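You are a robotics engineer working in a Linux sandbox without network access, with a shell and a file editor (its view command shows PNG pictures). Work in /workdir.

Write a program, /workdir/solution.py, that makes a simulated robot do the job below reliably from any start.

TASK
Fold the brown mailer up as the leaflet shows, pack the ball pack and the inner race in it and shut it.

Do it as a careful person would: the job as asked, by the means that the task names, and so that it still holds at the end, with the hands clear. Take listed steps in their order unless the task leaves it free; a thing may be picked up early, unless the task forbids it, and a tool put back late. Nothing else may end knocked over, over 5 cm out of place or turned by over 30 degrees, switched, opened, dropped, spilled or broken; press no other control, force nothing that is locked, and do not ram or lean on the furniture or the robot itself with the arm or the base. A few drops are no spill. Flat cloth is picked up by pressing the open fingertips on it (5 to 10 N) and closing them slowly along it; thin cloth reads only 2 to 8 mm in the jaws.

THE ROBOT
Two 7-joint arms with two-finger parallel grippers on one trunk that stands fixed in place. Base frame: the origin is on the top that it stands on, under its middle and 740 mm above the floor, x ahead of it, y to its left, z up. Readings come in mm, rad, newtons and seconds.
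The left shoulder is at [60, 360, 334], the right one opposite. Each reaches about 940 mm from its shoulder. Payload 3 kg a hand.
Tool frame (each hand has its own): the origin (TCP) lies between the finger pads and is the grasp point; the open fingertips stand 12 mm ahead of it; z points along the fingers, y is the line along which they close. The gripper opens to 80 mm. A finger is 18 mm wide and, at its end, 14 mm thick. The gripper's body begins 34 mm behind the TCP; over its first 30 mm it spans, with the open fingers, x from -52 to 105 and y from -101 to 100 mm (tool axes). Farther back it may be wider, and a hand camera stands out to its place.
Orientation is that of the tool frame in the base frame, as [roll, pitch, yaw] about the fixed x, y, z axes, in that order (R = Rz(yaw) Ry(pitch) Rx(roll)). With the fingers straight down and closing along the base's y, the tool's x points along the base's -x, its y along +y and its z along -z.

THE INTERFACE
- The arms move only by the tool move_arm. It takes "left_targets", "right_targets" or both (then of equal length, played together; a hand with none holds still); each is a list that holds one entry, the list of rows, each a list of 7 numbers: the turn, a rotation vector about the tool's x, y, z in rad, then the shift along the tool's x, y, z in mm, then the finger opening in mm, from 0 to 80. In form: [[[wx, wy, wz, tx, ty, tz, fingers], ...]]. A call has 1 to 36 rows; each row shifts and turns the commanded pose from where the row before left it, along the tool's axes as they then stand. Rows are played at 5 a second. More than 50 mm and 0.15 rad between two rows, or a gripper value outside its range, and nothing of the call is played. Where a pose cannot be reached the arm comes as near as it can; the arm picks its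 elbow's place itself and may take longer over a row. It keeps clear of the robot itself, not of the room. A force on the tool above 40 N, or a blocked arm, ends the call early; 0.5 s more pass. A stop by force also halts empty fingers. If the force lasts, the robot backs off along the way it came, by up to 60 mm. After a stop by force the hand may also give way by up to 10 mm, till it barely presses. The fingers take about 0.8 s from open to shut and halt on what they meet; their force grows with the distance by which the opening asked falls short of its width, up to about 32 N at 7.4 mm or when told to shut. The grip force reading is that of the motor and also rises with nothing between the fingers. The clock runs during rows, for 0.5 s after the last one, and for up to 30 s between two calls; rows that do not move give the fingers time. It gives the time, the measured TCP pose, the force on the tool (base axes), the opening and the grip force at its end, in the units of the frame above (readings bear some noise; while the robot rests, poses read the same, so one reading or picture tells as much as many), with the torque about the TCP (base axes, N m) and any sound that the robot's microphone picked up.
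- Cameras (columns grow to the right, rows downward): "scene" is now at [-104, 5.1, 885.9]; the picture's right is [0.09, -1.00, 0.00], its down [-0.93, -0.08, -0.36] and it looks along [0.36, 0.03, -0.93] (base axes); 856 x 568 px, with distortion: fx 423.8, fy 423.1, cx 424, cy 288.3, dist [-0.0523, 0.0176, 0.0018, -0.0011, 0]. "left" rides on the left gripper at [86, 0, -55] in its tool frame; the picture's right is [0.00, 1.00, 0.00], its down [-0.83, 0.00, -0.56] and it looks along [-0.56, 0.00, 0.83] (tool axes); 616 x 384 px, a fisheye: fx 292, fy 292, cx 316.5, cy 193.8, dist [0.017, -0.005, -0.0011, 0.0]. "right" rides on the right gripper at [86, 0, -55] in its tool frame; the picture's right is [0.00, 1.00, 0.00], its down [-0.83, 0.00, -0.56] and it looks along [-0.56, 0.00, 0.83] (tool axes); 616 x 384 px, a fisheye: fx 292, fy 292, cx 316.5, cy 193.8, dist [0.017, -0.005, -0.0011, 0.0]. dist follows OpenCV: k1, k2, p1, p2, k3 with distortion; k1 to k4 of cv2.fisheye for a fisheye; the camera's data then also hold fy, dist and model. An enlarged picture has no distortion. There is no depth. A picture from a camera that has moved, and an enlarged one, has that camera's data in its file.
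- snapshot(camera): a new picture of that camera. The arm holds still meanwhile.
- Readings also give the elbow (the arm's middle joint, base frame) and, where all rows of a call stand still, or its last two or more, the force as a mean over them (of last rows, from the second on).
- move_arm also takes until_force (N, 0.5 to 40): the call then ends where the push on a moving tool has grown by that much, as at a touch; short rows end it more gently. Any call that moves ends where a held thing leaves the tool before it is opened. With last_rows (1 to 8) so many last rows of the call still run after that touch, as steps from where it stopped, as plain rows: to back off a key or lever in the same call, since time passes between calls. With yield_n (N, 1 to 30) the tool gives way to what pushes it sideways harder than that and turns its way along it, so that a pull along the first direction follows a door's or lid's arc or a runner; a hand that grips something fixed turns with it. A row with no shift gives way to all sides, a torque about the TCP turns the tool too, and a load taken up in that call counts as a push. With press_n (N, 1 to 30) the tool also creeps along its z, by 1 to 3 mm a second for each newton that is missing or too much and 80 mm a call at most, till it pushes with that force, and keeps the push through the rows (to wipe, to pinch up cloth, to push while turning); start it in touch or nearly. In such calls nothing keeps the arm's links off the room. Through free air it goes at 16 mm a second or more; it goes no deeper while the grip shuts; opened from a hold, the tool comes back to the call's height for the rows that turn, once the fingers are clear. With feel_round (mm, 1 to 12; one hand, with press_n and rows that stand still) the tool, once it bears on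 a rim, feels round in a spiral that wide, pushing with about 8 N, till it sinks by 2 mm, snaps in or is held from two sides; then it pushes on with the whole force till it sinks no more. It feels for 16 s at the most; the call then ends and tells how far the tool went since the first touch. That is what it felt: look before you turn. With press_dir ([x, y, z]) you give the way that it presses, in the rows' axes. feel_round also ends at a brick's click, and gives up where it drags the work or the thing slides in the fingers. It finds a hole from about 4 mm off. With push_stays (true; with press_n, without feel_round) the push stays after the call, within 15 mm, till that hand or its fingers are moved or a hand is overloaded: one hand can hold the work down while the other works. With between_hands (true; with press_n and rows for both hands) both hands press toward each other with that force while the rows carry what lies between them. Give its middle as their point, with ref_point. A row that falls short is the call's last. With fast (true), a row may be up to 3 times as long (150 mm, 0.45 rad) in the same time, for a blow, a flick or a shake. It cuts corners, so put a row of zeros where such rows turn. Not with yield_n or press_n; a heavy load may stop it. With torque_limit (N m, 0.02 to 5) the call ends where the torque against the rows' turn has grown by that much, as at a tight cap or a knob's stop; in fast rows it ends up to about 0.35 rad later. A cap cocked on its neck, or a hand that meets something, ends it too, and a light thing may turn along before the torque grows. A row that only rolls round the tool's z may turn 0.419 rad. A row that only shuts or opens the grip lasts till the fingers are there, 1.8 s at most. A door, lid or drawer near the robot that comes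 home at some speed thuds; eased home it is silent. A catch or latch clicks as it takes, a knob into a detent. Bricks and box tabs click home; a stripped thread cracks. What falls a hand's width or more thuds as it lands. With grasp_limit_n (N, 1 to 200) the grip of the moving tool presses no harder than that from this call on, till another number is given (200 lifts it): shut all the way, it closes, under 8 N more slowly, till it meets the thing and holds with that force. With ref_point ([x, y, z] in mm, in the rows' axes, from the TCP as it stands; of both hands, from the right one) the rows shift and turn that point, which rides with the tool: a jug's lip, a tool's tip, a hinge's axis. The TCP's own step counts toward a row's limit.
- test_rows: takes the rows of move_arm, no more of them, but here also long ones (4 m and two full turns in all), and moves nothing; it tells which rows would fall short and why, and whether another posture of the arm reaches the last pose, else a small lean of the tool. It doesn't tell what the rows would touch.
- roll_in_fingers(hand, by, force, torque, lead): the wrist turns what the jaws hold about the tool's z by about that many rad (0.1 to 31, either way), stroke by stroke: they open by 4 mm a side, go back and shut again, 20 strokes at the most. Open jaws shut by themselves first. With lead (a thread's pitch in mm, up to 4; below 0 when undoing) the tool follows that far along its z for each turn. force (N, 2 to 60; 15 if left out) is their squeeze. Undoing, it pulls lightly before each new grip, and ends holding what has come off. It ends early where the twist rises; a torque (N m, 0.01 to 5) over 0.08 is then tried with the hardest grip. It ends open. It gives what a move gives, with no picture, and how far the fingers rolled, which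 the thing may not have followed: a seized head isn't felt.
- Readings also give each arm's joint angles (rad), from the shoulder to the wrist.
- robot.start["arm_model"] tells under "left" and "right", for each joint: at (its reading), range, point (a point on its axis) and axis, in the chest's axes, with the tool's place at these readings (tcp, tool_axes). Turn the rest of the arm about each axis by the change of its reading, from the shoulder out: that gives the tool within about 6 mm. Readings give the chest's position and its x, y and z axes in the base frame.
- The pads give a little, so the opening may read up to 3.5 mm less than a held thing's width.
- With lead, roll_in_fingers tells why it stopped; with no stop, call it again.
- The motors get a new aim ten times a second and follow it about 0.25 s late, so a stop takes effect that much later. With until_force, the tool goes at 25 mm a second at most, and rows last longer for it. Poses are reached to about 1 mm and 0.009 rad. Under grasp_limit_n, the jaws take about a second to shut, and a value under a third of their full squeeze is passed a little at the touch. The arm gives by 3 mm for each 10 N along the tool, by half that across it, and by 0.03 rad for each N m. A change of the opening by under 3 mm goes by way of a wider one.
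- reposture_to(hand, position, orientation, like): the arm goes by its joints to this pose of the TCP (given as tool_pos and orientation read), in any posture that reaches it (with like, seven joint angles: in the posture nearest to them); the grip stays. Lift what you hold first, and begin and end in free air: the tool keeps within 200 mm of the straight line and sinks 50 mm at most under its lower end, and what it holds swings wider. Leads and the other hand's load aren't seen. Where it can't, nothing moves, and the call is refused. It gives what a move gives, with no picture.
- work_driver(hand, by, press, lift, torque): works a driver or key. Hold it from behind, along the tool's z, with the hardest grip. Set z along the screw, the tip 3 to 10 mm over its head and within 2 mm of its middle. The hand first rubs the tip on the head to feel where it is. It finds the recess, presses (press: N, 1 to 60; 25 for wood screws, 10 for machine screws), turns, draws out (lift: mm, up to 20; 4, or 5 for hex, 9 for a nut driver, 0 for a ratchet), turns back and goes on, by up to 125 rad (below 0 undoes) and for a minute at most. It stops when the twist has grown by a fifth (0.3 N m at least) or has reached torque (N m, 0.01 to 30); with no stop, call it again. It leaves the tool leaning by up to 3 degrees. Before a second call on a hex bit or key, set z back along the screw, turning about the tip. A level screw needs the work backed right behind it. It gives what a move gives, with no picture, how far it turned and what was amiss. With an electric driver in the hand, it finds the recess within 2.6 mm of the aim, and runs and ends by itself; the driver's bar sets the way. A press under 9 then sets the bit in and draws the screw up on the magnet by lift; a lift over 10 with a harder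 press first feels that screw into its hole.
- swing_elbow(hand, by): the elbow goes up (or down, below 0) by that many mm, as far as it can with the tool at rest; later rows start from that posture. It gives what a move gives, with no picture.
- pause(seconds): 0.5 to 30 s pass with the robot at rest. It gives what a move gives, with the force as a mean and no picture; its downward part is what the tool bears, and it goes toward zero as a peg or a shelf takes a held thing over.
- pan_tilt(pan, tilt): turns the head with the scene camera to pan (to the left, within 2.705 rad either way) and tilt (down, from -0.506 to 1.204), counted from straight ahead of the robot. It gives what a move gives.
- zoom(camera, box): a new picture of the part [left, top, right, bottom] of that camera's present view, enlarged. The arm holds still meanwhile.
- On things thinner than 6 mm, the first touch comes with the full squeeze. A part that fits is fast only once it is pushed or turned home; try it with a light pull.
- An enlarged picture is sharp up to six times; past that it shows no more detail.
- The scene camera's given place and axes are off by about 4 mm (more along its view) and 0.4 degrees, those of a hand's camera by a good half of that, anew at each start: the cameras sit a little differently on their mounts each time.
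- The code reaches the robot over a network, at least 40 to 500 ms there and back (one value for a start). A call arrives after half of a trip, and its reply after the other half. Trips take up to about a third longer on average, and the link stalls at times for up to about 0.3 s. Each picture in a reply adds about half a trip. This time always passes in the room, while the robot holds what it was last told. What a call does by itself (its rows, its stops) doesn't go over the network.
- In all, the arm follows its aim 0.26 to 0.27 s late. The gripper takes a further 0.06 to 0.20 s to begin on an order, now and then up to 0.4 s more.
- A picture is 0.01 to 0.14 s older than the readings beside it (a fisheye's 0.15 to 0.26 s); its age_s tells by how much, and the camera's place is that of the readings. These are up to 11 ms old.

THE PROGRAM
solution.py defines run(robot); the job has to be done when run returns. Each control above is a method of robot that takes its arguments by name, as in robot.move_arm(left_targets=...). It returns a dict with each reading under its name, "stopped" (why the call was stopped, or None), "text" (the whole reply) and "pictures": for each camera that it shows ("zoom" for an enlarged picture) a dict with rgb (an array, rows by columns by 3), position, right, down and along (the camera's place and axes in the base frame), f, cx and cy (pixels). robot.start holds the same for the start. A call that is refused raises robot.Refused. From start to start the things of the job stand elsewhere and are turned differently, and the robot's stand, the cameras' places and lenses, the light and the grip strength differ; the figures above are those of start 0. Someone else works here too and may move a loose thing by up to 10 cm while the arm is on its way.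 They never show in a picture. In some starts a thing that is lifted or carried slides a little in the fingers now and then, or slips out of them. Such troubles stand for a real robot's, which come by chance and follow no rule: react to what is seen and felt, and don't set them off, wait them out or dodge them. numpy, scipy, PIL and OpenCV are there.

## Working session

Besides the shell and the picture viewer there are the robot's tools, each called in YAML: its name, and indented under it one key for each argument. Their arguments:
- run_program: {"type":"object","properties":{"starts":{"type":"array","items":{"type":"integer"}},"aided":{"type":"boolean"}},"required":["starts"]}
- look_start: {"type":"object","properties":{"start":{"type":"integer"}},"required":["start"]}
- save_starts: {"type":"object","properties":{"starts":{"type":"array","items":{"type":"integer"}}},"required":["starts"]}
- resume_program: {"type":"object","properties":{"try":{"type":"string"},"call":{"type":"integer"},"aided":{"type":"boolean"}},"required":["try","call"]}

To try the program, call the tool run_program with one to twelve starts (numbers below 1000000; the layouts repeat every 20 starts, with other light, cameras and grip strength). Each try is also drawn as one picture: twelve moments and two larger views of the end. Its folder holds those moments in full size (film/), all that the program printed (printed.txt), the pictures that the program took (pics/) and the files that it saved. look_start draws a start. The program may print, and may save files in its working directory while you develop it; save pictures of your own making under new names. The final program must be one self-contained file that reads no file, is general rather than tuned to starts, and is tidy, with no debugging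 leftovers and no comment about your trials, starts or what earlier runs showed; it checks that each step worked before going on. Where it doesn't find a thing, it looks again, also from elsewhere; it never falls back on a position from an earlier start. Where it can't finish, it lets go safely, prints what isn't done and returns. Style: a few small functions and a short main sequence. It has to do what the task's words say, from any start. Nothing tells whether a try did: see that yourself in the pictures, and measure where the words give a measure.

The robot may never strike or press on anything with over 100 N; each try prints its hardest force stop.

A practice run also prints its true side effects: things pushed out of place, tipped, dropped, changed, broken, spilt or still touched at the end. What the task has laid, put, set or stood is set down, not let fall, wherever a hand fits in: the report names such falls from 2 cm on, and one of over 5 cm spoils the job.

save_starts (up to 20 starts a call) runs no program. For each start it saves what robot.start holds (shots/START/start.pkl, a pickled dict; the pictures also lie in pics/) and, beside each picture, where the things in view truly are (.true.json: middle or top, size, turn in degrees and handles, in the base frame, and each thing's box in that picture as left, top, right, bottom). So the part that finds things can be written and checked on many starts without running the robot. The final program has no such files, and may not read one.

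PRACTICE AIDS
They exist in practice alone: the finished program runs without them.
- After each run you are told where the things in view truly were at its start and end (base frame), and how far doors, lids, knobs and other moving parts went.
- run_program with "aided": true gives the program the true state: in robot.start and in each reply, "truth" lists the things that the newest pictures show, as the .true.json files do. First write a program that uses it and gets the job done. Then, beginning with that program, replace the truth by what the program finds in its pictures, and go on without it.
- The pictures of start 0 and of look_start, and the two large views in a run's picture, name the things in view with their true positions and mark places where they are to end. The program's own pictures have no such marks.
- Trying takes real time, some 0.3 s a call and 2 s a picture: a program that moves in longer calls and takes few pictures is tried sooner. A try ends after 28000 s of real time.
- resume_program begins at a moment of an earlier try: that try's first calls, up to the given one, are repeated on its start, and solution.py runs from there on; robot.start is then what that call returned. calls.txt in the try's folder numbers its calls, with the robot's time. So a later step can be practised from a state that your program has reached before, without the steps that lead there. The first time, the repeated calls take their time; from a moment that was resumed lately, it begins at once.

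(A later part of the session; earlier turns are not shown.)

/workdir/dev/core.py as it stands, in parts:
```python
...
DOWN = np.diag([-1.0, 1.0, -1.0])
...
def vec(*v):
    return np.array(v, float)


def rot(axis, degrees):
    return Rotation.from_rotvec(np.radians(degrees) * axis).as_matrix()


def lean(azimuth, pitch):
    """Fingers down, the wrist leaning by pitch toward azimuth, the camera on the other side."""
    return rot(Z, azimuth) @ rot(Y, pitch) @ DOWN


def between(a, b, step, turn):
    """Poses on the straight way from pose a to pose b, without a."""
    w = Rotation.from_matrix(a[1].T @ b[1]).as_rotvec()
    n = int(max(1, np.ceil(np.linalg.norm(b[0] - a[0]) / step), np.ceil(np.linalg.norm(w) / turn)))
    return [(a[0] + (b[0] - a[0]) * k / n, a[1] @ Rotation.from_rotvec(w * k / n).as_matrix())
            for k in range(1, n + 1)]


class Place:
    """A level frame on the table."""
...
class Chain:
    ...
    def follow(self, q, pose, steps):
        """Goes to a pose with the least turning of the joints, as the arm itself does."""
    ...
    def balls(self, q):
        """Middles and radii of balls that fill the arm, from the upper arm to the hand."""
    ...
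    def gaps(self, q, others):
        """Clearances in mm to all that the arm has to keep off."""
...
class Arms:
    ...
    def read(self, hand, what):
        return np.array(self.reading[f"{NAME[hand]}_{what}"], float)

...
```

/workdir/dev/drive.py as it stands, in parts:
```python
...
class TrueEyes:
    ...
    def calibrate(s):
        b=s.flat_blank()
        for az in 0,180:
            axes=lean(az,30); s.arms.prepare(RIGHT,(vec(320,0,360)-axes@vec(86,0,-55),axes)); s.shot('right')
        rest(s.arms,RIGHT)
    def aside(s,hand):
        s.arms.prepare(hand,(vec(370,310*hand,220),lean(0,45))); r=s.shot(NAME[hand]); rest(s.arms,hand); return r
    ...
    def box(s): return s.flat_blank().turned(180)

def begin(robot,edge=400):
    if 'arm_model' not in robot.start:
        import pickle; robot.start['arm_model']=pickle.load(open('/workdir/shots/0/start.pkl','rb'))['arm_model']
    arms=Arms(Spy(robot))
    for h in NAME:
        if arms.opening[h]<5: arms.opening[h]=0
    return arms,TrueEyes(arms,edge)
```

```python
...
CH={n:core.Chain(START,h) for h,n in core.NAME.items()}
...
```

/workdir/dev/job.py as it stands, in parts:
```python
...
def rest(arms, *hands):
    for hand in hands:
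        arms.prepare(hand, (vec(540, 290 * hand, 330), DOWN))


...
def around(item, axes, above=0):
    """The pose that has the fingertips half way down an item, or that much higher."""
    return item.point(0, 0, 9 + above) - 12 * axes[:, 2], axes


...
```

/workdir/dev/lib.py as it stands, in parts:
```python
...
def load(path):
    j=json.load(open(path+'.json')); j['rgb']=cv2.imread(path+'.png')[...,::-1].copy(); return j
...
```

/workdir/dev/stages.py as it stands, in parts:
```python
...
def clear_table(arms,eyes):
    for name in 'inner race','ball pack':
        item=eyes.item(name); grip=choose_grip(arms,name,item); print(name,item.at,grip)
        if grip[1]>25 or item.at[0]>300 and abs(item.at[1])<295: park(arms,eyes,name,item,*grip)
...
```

run_program:
  starts: [21,70,32,35,27,29]
  aided: true

```text
start 21: the program crashed; ended at 4 s after 3 calls; force stops 0; side effects: none; picture: runs/047_start21/film.png
truly, at the start (base frame, mm): brown mailer middle [269.0, -26.0, 2.0], turned 76.0 degrees; ball pack middle [263.0, 397.0, 10.0], turned -130.0 degrees; brown mailer inside top [265.0, -25.0, 3.0], turned 76.0 degrees; inner race middle [340.0, -283.0, 10.0], turned -85.0 degrees; brown mailer right front ear middle [381.0, 65.0, 2.0], turned to -0.0 degrees (shut 90.0, open 0.0); brown mailer right inner wall middle [315.0, 165.0, 2.0], turned to 0.0 degrees (shut 90.0, open 0.0); brown mailer right wall top middle [307.0, 131.0, 2.0], turned to 0.0 degrees (shut 90.0, open 0.0); brown mailer right outer wall middle [299.0, 96.0, 2.0], turned to -0.0 degrees (shut 90.0, open 0.0); brown mailer front wall middle [355.0, -47.0, 2.0], turned to 0.0 degrees (shut 90.0, open 0.0)
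truly, at the end (base frame, mm): brown mailer middle [269.0, -26.0, 2.0], turned 76.0 degrees; ball pack middle [263.0, 397.0, 10.0], turned -130.0 degrees; brown mailer inside top [265.0, -25.0, 3.0], turned 76.0 degrees; inner race middle [340.0, -283.0, 10.0], turned -85.0 degrees; brown mailer left front ear middle [327.0, -159.0, 2.0], turned to -0.0 degrees (shut 90.0, open 0.0); brown mailer right inner wall middle [315.0, 165.0, 2.0], turned to 0.0 degrees (shut 90.0, open 0.0); brown mailer right front ear middle [381.0, 65.0, 2.0], turned to -0.0 degrees (shut 90.0, open 0.0); brown mailer right wall top middle [307.0, 131.0, 2.0], turned to 0.0 degrees (shut 90.0, open 0.0); brown mailer front wall middle [355.0, -47.0, 2.0], turned to 0.0 degrees (shut 90.0, open 0.0)
truly, parts that move: brown mailer right front ear turns from 90 (shut) to 0 (open) degrees: -0 at the start, -0 to -0 on the way, -0 at the end; brown mailer right inner wall turns from 90 (shut) to 0 (open) degrees: 0 at the start, 0 to 0 on the way, 0 at the end; brown mailer right wall top turns from 90 (shut) to 0 (open) degrees: 0 at the start, 0 to 0 on the way, 0 at the end; brown mailer right outer wall turns from 90 (shut) to 0 (open) degrees: -0 at the start, -0 to -0 on the way, -0 at the end; brown mailer front wall turns from 90 (shut) to 0 (open) degrees: 0 at the start, 0 to 0 on the way, 0 at the end; brown mailer left front ear turns from 90 (shut) to 0 (open) degrees: -0 at the start, -0 to -0 on the way, -0 at the end
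Traceback (most recent call last):
  File "solution.py", line 6, in run
    rest(arms,LEFT,RIGHT); eyes.calibrate(); eyes.aside(LEFT); eyes.aside(RIGHT); clear_table(arms,eyes)
                           ~~~~~~~~~~~~~~^^
  File "/workdir/dev/drive.py", line 54, in calibrate
    b=s.flat_blank()
  File "/workdir/dev/drive.py", line 47, in flat_blank
    r=s.shot('scene'); T=lib.truth(r); flat=max([abs(t.get('now',0)) for t in T.values()])<3
  File "/workdir/dev/drive.py", line 44, in shot
    meta.update(tag=tag,camera=camera,zoom=zoom,truth=r.get('truth'),joints={h:list(r[h+'_joint angles']) for h in('left','right')},gaps={h:r[h+'_finger_gap'] for h in('left','right')})
                                                                                    ~^^^^^^^^^^^^^^^^^^^
KeyError: 'left_joint angles'

start 70: the program crashed; ended at 4 s after 3 calls; force stops 0; side effects: none; picture: runs/047_start70/film.png
truly, at the start (base frame, mm): brown mailer middle [232.0, 9.0, 2.0], turned 88.0 degrees; ball pack middle [139.0, 246.0, 10.0], turned -54.0 degrees; brown mailer inside top [228.0, 9.0, 3.0], turned 88.0 degrees; inner race middle [69.0, -221.0, 10.0], turned -97.0 degrees; brown mailer left front ear middle [316.0, -108.0, 2.0], turned to -0.0 degrees (shut 90.0, open 0.0); brown mailer left inner wall middle [226.0, -188.0, 2.0], turned to 0.0 degrees (shut 90.0, open 0.0); brown mailer left wall top middle [227.0, -153.0, 2.0], turned to 0.0 degrees (shut 90.0, open 0.0); brown mailer right front ear middle [323.0, 122.0, 2.0], turned to -0.0 degrees (shut 90.0, open 0.0); brown mailer front wall middle [320.0, 7.0, 2.0], turned to 0.0 degrees (shut 90.0, open 0.0); brown mailer left outer wall middle [228.0, -117.0, 2.0], turned to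 -0.0 degrees (shut 90.0, open 0.0); brown mailer right inner wall middle [237.0, 206.0, 2.0], turned to 0.0 degrees (shut 90.0, open 0.0); brown mailer right wall top middle [236.0, 171.0, 2.0], turned to 0.0 degrees (shut 90.0, open 0.0); brown mailer right outer wall middle [235.0, 135.0, 2.0], turned to -0.0 degrees (shut 90.0, open 0.0)
truly, at the end (base frame, mm): brown mailer middle [232.0, 9.0, 2.0], turned 88.0 degrees; ball pack middle [139.0, 246.0, 10.0], turned -54.0 degrees; brown mailer inside top [228.0, 9.0, 3.0], turned 88.0 degrees; inner race middle [69.0, -221.0, 10.0], turned -97.0 degrees; brown mailer right front ear middle [323.0, 122.0, 2.0], turned to -0.0 degrees (shut 90.0, open 0.0); brown mailer left front ear middle [316.0, -108.0, 2.0], turned to -0.0 degrees (shut 90.0, open 0.0)
truly, parts that move: brown mailer left front ear turns from 90 (shut) to 0 (open) degrees: -0 at the start, -0 to -0 on the way, -0 at the end; brown mailer left inner wall turns from 90 (shut) to 0 (open) degrees: 0 at the start, 0 to 0 on the way, 0 at the end; brown mailer left wall top turns from 90 (shut) to 0 (open) degrees: 0 at the start, 0 to 0 on the way, 0 at the end; brown mailer right front ear turns from 90 (shut) to 0 (open) degrees: -0 at the start, -0 to -0 on the way, -0 at the end; brown mailer front wall turns from 90 (shut) to 0 (open) degrees: 0 at the start, 0 to 0 on the way, 0 at the end; brown mailer left outer wall turns from 90 (shut) to 0 (open) degrees: -0 at the start, -0 to -0 on the way, -0 at the end; brown mailer right inner wall turns from 90 (shut) to 0 (open) degrees: 0 at the start, 0 to 0 on the way, 0 at the end; brown mailer right wall top turns from 90 (shut) to 0 (open) degrees: 0 at the start, 0 to 0 on the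 way, 0 at the end
Traceback (most recent call last):
  File "solution.py", line 6, in run
    rest(arms,LEFT,RIGHT); eyes.calibrate(); eyes.aside(LEFT); eyes.aside(RIGHT); clear_table(arms,eyes)
                           ~~~~~~~~~~~~~~^^
  File "/workdir/dev/drive.py", line 54, in calibrate
    b=s.flat_blank()
  File "/workdir/dev/drive.py", line 47, in flat_blank
    r=s.shot('scene'); T=lib.truth(r); flat=max([abs(t.get('now',0)) for t in T.values()])<3
  File "/workdir/dev/drive.py", line 44, in shot
    meta.update(tag=tag,camera=camera,zoom=zoom,truth=r.get('truth'),joints={h:list(r[h+'_joint angles']) for h in('left','right')},gaps={h:r[h+'_finger_gap'] for h in('left','right')})
                                                                                    ~^^^^^^^^^^^^^^^^^^^
KeyError: 'left_joint angles'

start 32: the program crashed; ended at 4 s after 3 calls; force stops 0; side effects: none; picture: runs/047_start32/film.png
truly, at the start (base frame, mm): brown mailer middle [259.0, 31.0, 2.0], turned 110.0 degrees; ball pack middle [259.0, 460.0, 10.0], turned 168.0 degrees; brown mailer inside top [255.0, 30.0, 3.0], turned 110.0 degrees; inner race middle [346.0, -238.0, 10.0], turned -148.0 degrees; brown mailer left front ear middle [380.0, -48.0, 2.0], turned to -0.0 degrees (shut 90.0, open 0.0); brown mailer right front ear middle [303.0, 169.0, 2.0], turned to -0.0 degrees (shut 90.0, open 0.0); brown mailer left inner wall middle [325.0, -154.0, 2.0], turned to 0.0 degrees (shut 90.0, open 0.0); brown mailer left wall top middle [313.0, -121.0, 2.0], turned to 0.0 degrees (shut 90.0, open 0.0); brown mailer front wall middle [342.0, 61.0, 2.0], turned to 0.0 degrees (shut 90.0, open 0.0); brown mailer left outer wall middle [301.0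, -87.0, 2.0], turned to -0.0 degrees (shut 90.0, open 0.0)
truly, at the end (base frame, mm): brown mailer middle [259.0, 31.0, 2.0], turned 110.0 degrees; ball pack middle [259.0, 460.0, 10.0], turned 168.0 degrees; brown mailer inside top [255.0, 30.0, 3.0], turned 110.0 degrees; inner race middle [346.0, -238.0, 10.0], turned -148.0 degrees; brown mailer left inner wall middle [325.0, -154.0, 2.0], turned to 0.0 degrees (shut 90.0, open 0.0); brown mailer right front ear middle [303.0, 169.0, 2.0], turned to -0.0 degrees (shut 90.0, open 0.0); brown mailer left wall top middle [313.0, -121.0, 2.0], turned to 0.0 degrees (shut 90.0, open 0.0); brown mailer left front ear middle [380.0, -48.0, 2.0], turned to -0.0 degrees (shut 90.0, open 0.0); brown mailer front wall middle [342.0, 61.0, 2.0], turned to 0.0 degrees (shut 90.0, open 0.0)
truly, parts that move: brown mailer left front ear turns from 90 (shut) to 0 (open) degrees: -0 at the start, -0 to -0 on the way, -0 at the end; brown mailer right front ear turns from 90 (shut) to 0 (open) degrees: -0 at the start, -0 to -0 on the way, -0 at the end; brown mailer left inner wall turns from 90 (shut) to 0 (open) degrees: 0 at the start, 0 to 0 on the way, 0 at the end; brown mailer left wall top turns from 90 (shut) to 0 (open) degrees: 0 at the start, 0 to 0 on the way, 0 at the end; brown mailer front wall turns from 90 (shut) to 0 (open) degrees: 0 at the start, 0 to 0 on the way, 0 at the end; brown mailer left outer wall turns from 90 (shut) to 0 (open) degrees: -0 at the start, -0 to -0 on the way, -0 at the end
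Traceback (most recent call last):
  File "solution.py", line 6, in run
    rest(arms,LEFT,RIGHT); eyes.calibrate(); eyes.aside(LEFT); eyes.aside(RIGHT); clear_table(arms,eyes)
                           ~~~~~~~~~~~~~~^^
  File "/workdir/dev/drive.py", line 54, in calibrate
    b=s.flat_blank()
  File "/workdir/dev/drive.py", line 47, in flat_blank
    r=s.shot('scene'); T=lib.truth(r); flat=max([abs(t.get('now',0)) for t in T.values()])<3
  File "/workdir/dev/drive.py", line 44, in shot
    meta.update(tag=tag,camera=camera,zoom=zoom,truth=r.get('truth'),joints={h:list(r[h+'_joint angles']) for h in('left','right')},gaps={h:r[h+'_finger_gap'] for h in('left','right')})
                                                                                    ~^^^^^^^^^^^^^^^^^^^
KeyError: 'left_joint angles'

start 35: the program crashed; ended at 4 s after 3 calls; force stops 0; side effects: none; picture: runs/047_start35/film.png
truly, at the start (base frame, mm): brown mailer middle [248.0, 32.0, 2.0], turned 101.0 degrees; ball pack middle [333.0, 278.0, 10.0], turned -158.0 degrees; brown mailer inside top [244.0, 31.0, 3.0], turned 101.0 degrees; inner race middle [329.0, -415.0, 10.0], turned -174.0 degrees; brown mailer left front ear middle [357.0, -64.0, 2.0], turned to -0.0 degrees (shut 90.0, open 0.0); brown mailer left inner wall middle [287.0, -161.0, 2.0], turned to 0.0 degrees (shut 90.0, open 0.0); brown mailer right front ear middle [311.0, 162.0, 2.0], turned to -0.0 degrees (shut 90.0, open 0.0); brown mailer left wall top middle [280.0, -127.0, 2.0], turned to 0.0 degrees (shut 90.0, open 0.0); brown mailer left outer wall middle [273.0, -92.0, 2.0], turned to -0.0 degrees (shut 90.0, open 0.0); brown mailer front wall middle [335.0, 49.0, 2.0], turned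 to 0.0 degrees (shut 90.0, open 0.0); brown mailer right wall top middle [216.0, 190.0, 2.0], turned to 0.0 degrees (shut 90.0, open 0.0); brown mailer right outer wall middle [223.0, 155.0, 2.0], turned to -0.0 degrees (shut 90.0, open 0.0); brown mailer right inner wall middle [209.0, 225.0, 2.0], turned to 0.0 degrees (shut 90.0, open 0.0)
truly, at the end (base frame, mm): brown mailer middle [248.0, 32.0, 2.0], turned 101.0 degrees; ball pack middle [333.0, 278.0, 10.0], turned -158.0 degrees; brown mailer inside top [244.0, 31.0, 3.0], turned 101.0 degrees; inner race middle [329.0, -415.0, 10.0], turned -174.0 degrees; brown mailer right front ear middle [311.0, 162.0, 2.0], turned to -0.0 degrees (shut 90.0, open 0.0); brown mailer left inner wall middle [287.0, -161.0, 2.0], turned to 0.0 degrees (shut 90.0, open 0.0); brown mailer left front ear middle [357.0, -64.0, 2.0], turned to -0.0 degrees (shut 90.0, open 0.0); brown mailer left wall top middle [280.0, -127.0, 2.0], turned to 0.0 degrees (shut 90.0, open 0.0)
truly, parts that move: brown mailer left front ear turns from 90 (shut) to 0 (open) degrees: -0 at the start, -0 to -0 on the way, -0 at the end; brown mailer left inner wall turns from 90 (shut) to 0 (open) degrees: 0 at the start, 0 to 0 on the way, 0 at the end; brown mailer right front ear turns from 90 (shut) to 0 (open) degrees: -0 at the start, -0 to -0 on the way, -0 at the end; brown mailer left wall top turns from 90 (shut) to 0 (open) degrees: 0 at the start, 0 to 0 on the way, 0 at the end; brown mailer left outer wall turns from 90 (shut) to 0 (open) degrees: -0 at the start, -0 to -0 on the way, -0 at the end; brown mailer front wall turns from 90 (shut) to 0 (open) degrees: 0 at the start, 0 to 0 on the way, 0 at the end; brown mailer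 right wall top turns from 90 (shut) to 0 (open) degrees: 0 at the start, 0 to 0 on the way, 0 at the end; brown mailer right outer wall turns from 90 (shut) to 0 (open) degrees: -0 at the start, -0 to -0 on the way, -0 at the end
Traceback (most recent call last):
  File "solution.py", line 6, in run
    rest(arms,LEFT,RIGHT); eyes.calibrate(); eyes.aside(LEFT); eyes.aside(RIGHT); clear_table(arms,eyes)
                           ~~~~~~~~~~~~~~^^
  File "/workdir/dev/drive.py", line 54, in calibrate
    b=s.flat_blank()
  File "/workdir/dev/drive.py", line 47, in flat_blank
    r=s.shot('scene'); T=lib.truth(r); flat=max([abs(t.get('now',0)) for t in T.values()])<3
  File "/workdir/dev/drive.py", line 44, in shot
    meta.update(tag=tag,camera=camera,zoom=zoom,truth=r.get('truth'),joints={h:list(r[h+'_joint angles']) for h in('left','right')},gaps={h:r[h+'_finger_gap'] for h in('left','right')})
                                                                                    ~^^^^^^^^^^^^^^^^^^^
KeyError: 'left_joint angles'

start 27: the program crashed; ended at 4 s after 3 calls; force stops 0; side effects: none; picture: runs/047_start27/film.png
truly, at the start (base frame, mm): brown mailer middle [190.0, -7.0, 2.0], turned 113.0 degrees; ball pack middle [231.0, 354.0, 10.0], turned -44.0 degrees; brown mailer inside top [186.0, -8.0, 3.0], turned 113.0 degrees; inner race middle [334.0, -313.0, 10.0], turned -21.0 degrees; brown mailer left front ear middle [315.0, -79.0, 2.0], turned to -0.0 degrees (shut 90.0, open 0.0); brown mailer left inner wall middle [266.0, -189.0, 2.0], turned to 0.0 degrees (shut 90.0, open 0.0); brown mailer left wall top middle [253.0, -156.0, 2.0], turned to 0.0 degrees (shut 90.0, open 0.0); brown mailer left outer wall middle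 [239.0, -123.0, 2.0], turned to -0.0 degrees (shut 90.0, open 0.0); brown mailer front wall middle [272.0, 27.0, 2.0], turned to 0.0 degrees (shut 90.0, open 0.0)
truly, at the end (base frame, mm): brown mailer middle [190.0, -7.0, 2.0], turned 113.0 degrees; ball pack middle [231.0, 354.0, 10.0], turned -44.0 degrees; brown mailer inside top [186.0, -8.0, 3.0], turned 113.0 degrees; inner race middle [334.0, -313.0, 10.0], turned -21.0 degrees; brown mailer left inner wall middle [266.0, -189.0, 2.0], turned to 0.0 degrees (shut 90.0, open 0.0)
truly, parts that move: brown mailer left front ear turns from 90 (shut) to 0 (open) degrees: -0 at the start, -0 to -0 on the way, -0 at the end; brown mailer left inner wall turns from 90 (shut) to 0 (open) degrees: 0 at the start, 0 to 0 on the way, 0 at the end; brown mailer left wall top turns from 90 (shut) to 0 (open) degrees: 0 at the start, 0 to 0 on the way, 0 at the end; brown mailer left outer wall turns from 90 (shut) to 0 (open) degrees: -0 at the start, -0 to -0 on the way, -0 at the end; brown mailer front wall turns from 90 (shut) to 0 (open) degrees: 0 at the start, 0 to 0 on the way, 0 at the end
Traceback (most recent call last):
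  File "solution.py", line 6, in run
    rest(arms,LEFT,RIGHT); eyes.calibrate(); eyes.aside(LEFT); eyes.aside(RIGHT); clear_table(arms,eyes)
                           ~~~~~~~~~~~~~~^^
  File "/workdir/dev/drive.py", line 54, in calibrate
    b=s.flat_blank()
  File "/workdir/dev/drive.py", line 47, in flat_blank
    r=s.shot('scene'); T=lib.truth(r); flat=max([abs(t.get('now',0)) for t in T.values()])<3
  File "/workdir/dev/drive.py", line 44, in shot
    meta.update(tag=tag,camera=camera,zoom=zoom,truth=r.get('truth'),joints={h:list(r[h+'_joint angles']) for h in('left','right')},gaps={h:r[h+'_finger_gap'] for h in('left','right')})
                                                                                    ~^^^^^^^^^^^^^^^^^^^
KeyError: 'left_joint angles'

start 29: the program crashed; ended at 4 s after 3 calls; force stops 0; side effects: none; picture: runs/047_start29/film.png
truly, at the start (base frame, mm): brown mailer middle [245.0, -39.0, 2.0], turned 103.0 degrees; ball pack middle [217.0, 333.0, 10.0], turned -98.0 degrees; brown mailer inside top [242.0, -40.0, 3.0], turned 103.0 degrees; inner race middle [203.0, -343.0, 10.0], turned -4.0 degrees; brown mailer right front ear middle [305.0, 93.0, 2.0], turned to -0.0 degrees (shut 90.0, open 0.0); brown mailer front wall middle [332.0, -19.0, 2.0], turned to 0.0 degrees (shut 90.0, open 0.0); brown mailer left front ear middle [357.0, -131.0, 2.0], turned to -0.0 degrees (shut 90.0, open 0.0); brown mailer left inner wall middle [290.0, -231.0, 2.0], turned to 0.0 degrees (shut 90.0, open 0.0); brown mailer right outer wall middle [217.0, 84.0, 2.0], turned to -0.0 degrees (shut 90.0, open 0.0); brown mailer left wall top middle [282.0, -196.0, 2.0], turned to 0.0 degrees (shut 90.0, open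 0.0); brown mailer right wall top middle [209.0, 119.0, 2.0], turned to 0.0 degrees (shut 90.0, open 0.0)
truly, at the end (base frame, mm): brown mailer middle [245.0, -39.0, 2.0], turned 103.0 degrees; ball pack middle [217.0, 333.0, 10.0], turned -98.0 degrees; brown mailer inside top [242.0, -40.0, 3.0], turned 103.0 degrees; inner race middle [203.0, -343.0, 10.0], turned -4.0 degrees; brown mailer left front ear middle [357.0, -131.0, 2.0], turned to -0.0 degrees (shut 90.0, open 0.0); brown mailer left inner wall middle [290.0, -231.0, 2.0], turned to 0.0 degrees (shut 90.0, open 0.0); brown mailer left wall top middle [282.0, -196.0, 2.0], turned to 0.0 degrees (shut 90.0, open 0.0); brown mailer left outer wall middle [274.0, -162.0, 2.0], turned to -0.0 degrees (shut 90.0, open 0.0); brown mailer right front ear middle [305.0, 93.0, 2.0], turned to -0.0 degrees (shut 90.0, open 0.0)
truly, parts that move: brown mailer right front ear turns from 90 (shut) to 0 (open) degrees: -0 at the start, -0 to -0 on the way, -0 at the end; brown mailer front wall turns from 90 (shut) to 0 (open) degrees: 0 at the start, 0 to 0 on the way, 0 at the end; brown mailer left front ear turns from 90 (shut) to 0 (open) degrees: -0 at the start, -0 to -0 on the way, -0 at the end; brown mailer left inner wall turns from 90 (shut) to 0 (open) degrees: 0 at the start, 0 to 0 on the way, 0 at the end; brown mailer right outer wall turns from 90 (shut) to 0 (open) degrees: -0 at the start, -0 to -0 on the way, -0 at the end; brown mailer left wall top turns from 90 (shut) to 0 (open) degrees: 0 at the start, 0 to 0 on the way, 0 at the end; brown mailer right wall top turns from 90 (shut) to 0 (open) degrees: 0 at the start, 0 to 0 on the way, 0 at the end; brown mailer left outer wall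 turns from 90 (shut) to 0 (open) degrees: -0 at the start, -0 to -0 on the way, -0 at the end
Traceback (most recent call last):
  File "solution.py", line 6, in run
    rest(arms,LEFT,RIGHT); eyes.calibrate(); eyes.aside(LEFT); eyes.aside(RIGHT); clear_table(arms,eyes)
                           ~~~~~~~~~~~~~~^^
  File "/workdir/dev/drive.py", line 54, in calibrate
    b=s.flat_blank()
  File "/workdir/dev/drive.py", line 47, in flat_blank
    r=s.shot('scene'); T=lib.truth(r); flat=max([abs(t.get('now',0)) for t in T.values()])<3
  File "/workdir/dev/drive.py", line 44, in shot
    meta.update(tag=tag,camera=camera,zoom=zoom,truth=r.get('truth'),joints={h:list(r[h+'_joint angles']) for h in('left','right')},gaps={h:r[h+'_finger_gap'] for h in('left','right')})
                                                                                    ~^^^^^^^^^^^^^^^^^^^
KeyError: 'left_joint angles'
```

```bash
cd /workdir/dev; sed -i "s/joints={h:list(r\[h+'_joint angles'\]) for h in('left','right')},gaps={h:r\[h+'_finger_gap'\] for h in('left','right')}/joints={NAME[h]:s.arms.read(h,'joint angles').tolist() for h in NAME},gaps={NAME[h]:float(s.arms.read(h,'finger_gap')) for h in NAME}/" drive.py; grep -n "meta.update" drive.py; cp ../solution.py full.py
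cat > ../solution.py <<'E'
import sys; sys.path.insert(0,'/workdir/dev')
from stages import *
def run(robot):
    arms,eyes=begin(robot)
    try:
        rest(arms,LEFT,RIGHT); eyes.calibrate(); eyes.aside(LEFT); eyes.aside(RIGHT); clear_table(arms,eyes)
    except Failed as e: print('FAILED',e)
    eyes.box()
E
```

```text
44:        meta.update(tag=tag,camera=camera,zoom=zoom,truth=r.get('truth'),joints={NAME[h]:s.arms.read(h,'joint angles').tolist() for h in NAME},gaps={NAME[h]:float(s.arms.read(h,'finger_gap')) for h in NAME})
```

run_program:
  starts: [70]
  aided: true

```text
start 70: the program crashed; ended at 39 s after 17 calls; force stops 0; side effects: none; picture: runs/048_start70/film.png
truly, at the start (base frame, mm): brown mailer middle [232.0, 9.0, 2.0], turned 88.0 degrees; ball pack middle [139.0, 246.0, 10.0], turned -54.0 degrees; brown mailer inside top [228.0, 9.0, 3.0], turned 88.0 degrees; inner race middle [69.0, -221.0, 10.0], turned -97.0 degrees; brown mailer left front ear middle [316.0, -108.0, 2.0], turned to -0.0 degrees (shut 90.0, open 0.0); brown mailer left inner wall middle [226.0, -188.0, 2.0], turned to 0.0 degrees (shut 90.0, open 0.0); brown mailer left wall top middle [227.0, -153.0, 2.0], turned to 0.0 degrees (shut 90.0, open 0.0); brown mailer right front ear middle [323.0, 122.0, 2.0], turned to -0.0 degrees (shut 90.0, open 0.0); brown mailer front wall middle [320.0, 7.0, 2.0], turned to 0.0 degrees (shut 90.0, open 0.0); brown mailer left outer wall middle [228.0, -117.0, 2.0], turned to -0.0 degrees (shut 90.0, open 0.0); brown mailer right inner wall middle [237.0, 206.0, 2.0], turned to 0.0 degrees (shut 90.0, open 0.0); brown mailer right wall top middle [236.0, 171.0, 2.0], turned to 0.0 degrees (shut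 90.0, open 0.0); brown mailer right outer wall middle [235.0, 135.0, 2.0], turned to -0.0 degrees (shut 90.0, open 0.0)
truly, at the end (base frame, mm): brown mailer middle [232.0, 9.0, 2.0], turned 88.0 degrees; ball pack middle [139.0, 246.0, 10.0], turned -54.0 degrees; brown mailer inside top [228.0, 9.0, 3.0], turned 88.0 degrees; inner race middle [69.0, -221.0, 10.0], turned -97.0 degrees; brown mailer right front ear middle [323.0, 122.0, 2.0], turned to -0.0 degrees (shut 90.0, open 0.0); brown mailer left front ear middle [316.0, -108.0, 2.0], turned to -0.0 degrees (shut 90.0, open 0.0)
truly, parts that move: brown mailer left front ear turns from 90 (shut) to 0 (open) degrees: -0 at the start, -0 to -0 on the way, -0 at the end; brown mailer left inner wall turns from 90 (shut) to 0 (open) degrees: 0 at the start, 0 to 0 on the way, 0 at the end; brown mailer left wall top turns from 90 (shut) to 0 (open) degrees: 0 at the start, 0 to 0 on the way, 0 at the end; brown mailer right front ear turns from 90 (shut) to 0 (open) degrees: -0 at the start, -0 to -0 on the way, -0 at the end; brown mailer front wall turns from 90 (shut) to 0 (open) degrees: 0 at the start, 0 to 0 on the way, 0 at the end; brown mailer left outer wall turns from 90 (shut) to 0 (open) degrees: -0 at the start, -0 to -0 on the way, -0 at the end; brown mailer right inner wall turns from 90 (shut) to 0 (open) degrees: 0 at the start, 0 to 0 on the way, 0 at the end; brown mailer right wall top turns from 90 (shut) to 0 (open) degrees: 0 at the start, 0 to 0 on the way, 0 at the end
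inner race [  69. -221.    0.] (np.float64(26.29537255792289), 55)
Traceback (most recent call last):
  File "solution.py", line 6, in run
    rest(arms,LEFT,RIGHT); eyes.calibrate(); eyes.aside(LEFT); eyes.aside(RIGHT); clear_table(arms,eyes)
                                                                                  ~~~~~~~~~~~^^^^^^^^^^^
  File "/workdir/dev/stages.py", line 26, in clear_table
    if grip[1]>25 or item.at[0]>300 and abs(item.at[1])<295: park(arms,eyes,name,item,*grip)
                                                             ~~~~^^^^^^^^^^^^^^^^^^^^^^^^^^^
  File "/workdir/dev/job.py", line 263, in park
    carry(arms, eyes, name, item, lean(azimuth, pitch), way)
    ~~~~~^^^^^^^^^^^^^^^^^^^^^^^^^^^^^^^^^^^^^^^^^^^^^^^^^^^
  File "/workdir/dev/job.py", line 246, in carry
    arms.prepare(hand, around(item, axes, 130), around(item, axes), *way)
    ~~~~~~~~~~~~^^^^^^^^^^^^^^^^^^^^^^^^^^^^^^^^^^^^^^^^^^^^^^^^^^^^^^^^^
  File "/workdir/dev/core.py", line 219, in prepare
    self.reading = self.robot.reposture_to(
                   ~~~~~~~~~~~~~~~~~~~~~~~^
  File "/workdir/dev/drive.py", line 18, in call
    r=f(**kw); s.n+=1; s.last=r
Refused: it found no way there; nothing moved
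```

```bash
cd /workdir; cat > solution.py <<'E'
import sys; sys.path.insert(0,'/workdir/dev')
from stages import *
import json,time
def run(robot):
    arms,eyes=begin(robot); rest(arms,LEFT,RIGHT); out=[]
    for h in RIGHT,:
      for r in 140,165,200:
        for d in 0,25,55,86:
          for off in -60,-30,0,30:
            for pitch in 40,55:
              item=Place(*(vec(60,360*h,0)+r*rot(Z,-h*d)[:,0])[:2],0); axes=lean(-h*(d+off),pitch)
              keep=dict(arms.aim),dict(arms.opening)
              rows=arms.rows(h,[(*around(item,axes,z),80) for z in(130,65,0)]); arms.aim,arms.opening=keep
              t=time.time()
              try: a=robot.test_rows(**{NAME[h]+'_targets':rows})
              except robot.Refused as e: a={'text':'REFUSED '+str(e)}
              out.append((h,r,d,off,pitch,a['text'],time.time()-t))
              json.dump(dict(out=out,q=arms.read(h,'joint angles').tolist(),keys=list(a)),open('probe.json','w'))
E
```

```text
(no output)
```

run_program:
  starts: [70]

```text
start 70: the program ran to its end; ended at 17 s after 98 calls; force stops 0; side effects: none; picture: runs/049_start70/film.png
truly, at the start (base frame, mm): brown mailer middle [232.0, 9.0, 2.0], turned 88.0 degrees; ball pack middle [139.0, 246.0, 10.0], turned -54.0 degrees; brown mailer inside top [228.0, 9.0, 3.0], turned 88.0 degrees; inner race middle [69.0, -221.0, 10.0], turned -97.0 degrees; brown mailer left front ear middle [316.0, -108.0, 2.0], turned to -0.0 degrees (shut 90.0, open 0.0); brown mailer left inner wall middle [226.0, -188.0, 2.0], turned to 0.0 degrees (shut 90.0, open 0.0); brown mailer left wall top middle [227.0, -153.0, 2.0], turned to 0.0 degrees (shut 90.0, open 0.0); brown mailer right front ear middle [323.0,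 122.0, 2.0], turned to -0.0 degrees (shut 90.0, open 0.0); brown mailer front wall middle [320.0, 7.0, 2.0], turned to 0.0 degrees (shut 90.0, open 0.0); brown mailer left outer wall middle [228.0, -117.0, 2.0], turned to -0.0 degrees (shut 90.0, open 0.0); brown mailer right inner wall middle [237.0, 206.0, 2.0], turned to 0.0 degrees (shut 90.0, open 0.0); brown mailer right wall top middle [236.0, 171.0, 2.0], turned to 0.0 degrees (shut 90.0, open 0.0); brown mailer right outer wall middle [235.0, 135.0, 2.0], turned to -0.0 degrees (shut 90.0, open 0.0)
truly, at the end (base frame, mm): brown mailer middle [232.0, 9.0, 2.0], turned 88.0 degrees; ball pack middle [139.0, 246.0, 10.0], turned -54.0 degrees; brown mailer inside top [228.0, 9.0, 3.0], turned 88.0 degrees; inner race middle [69.0, -221.0, 10.0], turned -97.0 degrees; brown mailer right front ear middle [323.0, 122.0, 2.0], turned to -0.0 degrees (shut 90.0, open 0.0); brown mailer left front ear middle [316.0, -108.0, 2.0], turned to -0.0 degrees (shut 90.0, open 0.0)
truly, parts that move: brown mailer left front ear turns from 90 (shut) to 0 (open) degrees: -0 at the start, -0 to -0 on the way, -0 at the end; brown mailer left inner wall turns from 90 (shut) to 0 (open) degrees: 0 at the start, 0 to 0 on the way, 0 at the end; brown mailer left wall top turns from 90 (shut) to 0 (open) degrees: 0 at the start, 0 to 0 on the way, 0 at the end; brown mailer right front ear turns from 90 (shut) to 0 (open) degrees: -0 at the start, -0 to -0 on the way, -0 at the end; brown mailer front wall turns from 90 (shut) to 0 (open) degrees: 0 at the start, 0 to 0 on the way, 0 at the end; brown mailer left outer wall turns from 90 (shut) to 0 (open) degrees: -0 at the start, -0 to -0 on the way, -0 at the end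; brown mailer right inner wall turns from 90 (shut) to 0 (open) degrees: 0 at the start, 0 to 0 on the way, 0 at the end; brown mailer right wall top turns from 90 (shut) to 0 (open) degrees: 0 at the start, 0 to 0 on the way, 0 at the end
```

```bash
cd /workdir; python - <<'E'
import json,glob
j=json.load(open(sorted(glob.glob('runs/*/probe.json'))[-1])); print(j['keys'])
for o in j['out'][:12]: print(o[1:5],o[5][:420].replace('\n',' / '),round(o[6],1))
E
```

```text
['stopped', 'text', 'right hand would fall short', 'pictures']
[140, 0, -60, 40] right hand would fall short: row 1, 2, 3 (row 1: the arm would meet the robot's body; short by 11.0 mm and 0.035 rad; no clear posture reaches the last pose from here; it does with the tool turned by [-0.105, 0.175, 0.175] rad about the base axes) 0.9
[140, 0, -60, 55] right hand would fall short: row 1, 2, 3 (row 1: the arm would meet the robot's body; short by 9.0 mm and 0.035 rad; another posture of the arm reaches the last pose) 0.9
[140, 0, -30, 40] every row is in reach 0.4
[140, 0, -30, 55] every row is in reach 0.3
[140, 0, 0, 40] every row is in reach 0.3
[140, 0, 0, 55] every row is in reach 0.4
[140, 0, 30, 40] every row is in reach 0.8
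[140, 0, 30, 55] every row is in reach 0.3
[140, 25, -60, 40] right hand would fall short: row 1, 2, 3 (row 1: the arm would meet the robot's body; short by 12.0 mm and 0.035 rad; no clear posture reaches the last pose from here; it does with the tool turned by [-0.157, 0.122, 0.175] rad about the base axes) 0.8
[140, 25, -60, 55] right hand would fall short: row 1, 2, 3 (row 1: the arm would meet the robot's body; short by 11.0 mm and 0.035 rad; another posture of the arm reaches the last pose) 0.9
[140, 25, -30, 40] every row is in reach 0.7
[140, 25, -30, 55] every row is in reach 0.4
```

```bash
cd /workdir/dev; python - <<'E'
import json,glob,re
from stages import *
import ghost
j=json.load(open(sorted(glob.glob('../runs/*/probe.json'))[-1])); C=ghost.CH['right']; others=ghost.CH['left'].balls(np.array([[0.1,-0.2,0,2.3,0,1,0.1]]))
res=[]
for h,r,d,off,pitch,text,_ in j['out']:
    item=Place(*(vec(60,360*h,0)+r*rot(Z,-h*d)[:,0])[:2],0); axes=lean(-h*(d+off),pitch)
    q=np.array([j['q']]); P=[(vec(540,-290,330),DOWN)]+[around(item,axes,z) for z in(130,65,0)]; m={}
    for a,b in zip(P,P[1:]):
        for p in between(a,b,20,0.1):
            q,_=C.follow(q,p,4)
            for k,v in C.gaps(q,others).items():
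                if k in('foot','mast','stops') and v.min()<m.get(k,(99,))[0]: m[k]=(round(v.min()),int(v.argmin())+4*(k=='foot'))
    t=re.sub(r'right hand would fall short: |the arm would | mm and.*?rad|; it does.*|of the arm reaches the last pose| reaches the last pose from here','',text)
    res.append((min(m.get('foot',(99,))[0],m.get('mast',(99,))[0]),(r,d,off,pitch),m,t[:95]))
for x in sorted(res,key=lambda x:x[0]):
    if x[0]<30 or 'every' not in x[3]: print(*x[1],*['%s%d#%d'%(k[0],*v) for k,v in x[2].items() if v[0]<40],x[3].replace('every row is in reach','OK').replace("meet the robot's ",''))
E
```

```text
200 86 30 55 s27#3 m-78#8 row 1, 2, 3 (row 1: body; short by 23.0; no clear posture
200 86 30 40 s10#3 m-75#9 row 1, 2, 3 (row 1: body; short by 5.0; no clear posture
165 86 30 55 s16#3 m-73#9 row 1, 2, 3 (row 1: body; short by 28.0; no clear posture
200 86 0 55 s39#3 m-66#6 OK
140 86 30 55 s7#3 f34#15 m-51#9 row 1, 2, 3 (row 1: body; short by 25.0; no clear posture
165 86 30 40 s-2#3 f34#15 m-40#9 row 2, 3 (row 2: body; short by 23.0; no clear posture
165 86 0 55 s27#3 m-37#6 OK
200 86 0 40 s20#3 m-22#6 OK
140 86 30 40 s-11#3 f13#15 m-15#9 OK
140 86 0 55 s18#3 f38#15 m-14#6 OK
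200 86 -30 40 s20#3 m-8#6 OK
165 86 0 40 s7#3 f32#15 m-2#9 OK
200 86 -30 55 m1#6 OK
165 86 -30 55 s29#3 m7#6 OK
140 86 0 40 s-2#3 f10#15 m9#9 OK
140 86 -30 40 s-3#3 f13#15 m34#6 OK
140 0 0 40 s0#3 f14#15 OK
140 25 0 40 s0#3 f14#15 OK
140 55 0 40 s1#3 f14#15 OK
165 86 -30 40 s8#3 f35#15 m15#6 OK
140 55 -30 40 s-3#3 f17#15 OK
140 55 30 40 s-5#3 f17#15 OK
140 0 -60 40 s-18#3 f18#13 row 1, 2, 3 (row 1: body; short by 11.0; no clear posture
140 0 -30 40 s-4#3 f18#15 OK
140 0 30 40 s-4#3 f18#15 OK
140 25 -60 40 s-18#3 f18#13 row 1, 2, 3 (row 1: body; short by 12.0; no clear posture
140 25 -30 40 s-4#3 f18#15 OK
140 25 30 40 s-4#3 f18#15 OK
140 55 -60 40 s-16#3 f18#13 row 1, 2, 3 (row 1: body; short by 17.0; no clear posture
140 86 -60 40 s-15#3 f18#13 row 1, 2, 3 (row 1: body; short by 48.0; no clear posture
140 86 -30 55 s20#3 m18#6 OK
165 55 30 55 s31#3 m21#6 OK
200 55 30 55 m23#6 OK
140 55 30 55 s20#3 m26#6 OK
140 86 -60 55 s7#3 f30#13 row 1, 2, 3 (row 1: body; short by 28.0; no clear posture
140 0 -60 55 s5#3 f31#13 row 1, 2, 3 (row 1: body; short by 9.0; another posture )
140 25 -60 55 s6#3 f31#13 row 1, 2, 3 (row 1: body; short by 11.0; another posture )
140 55 -60 55 s6#3 f31#13 row 1, 2, 3 (row 1: body; short by 15.0; another posture )
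```

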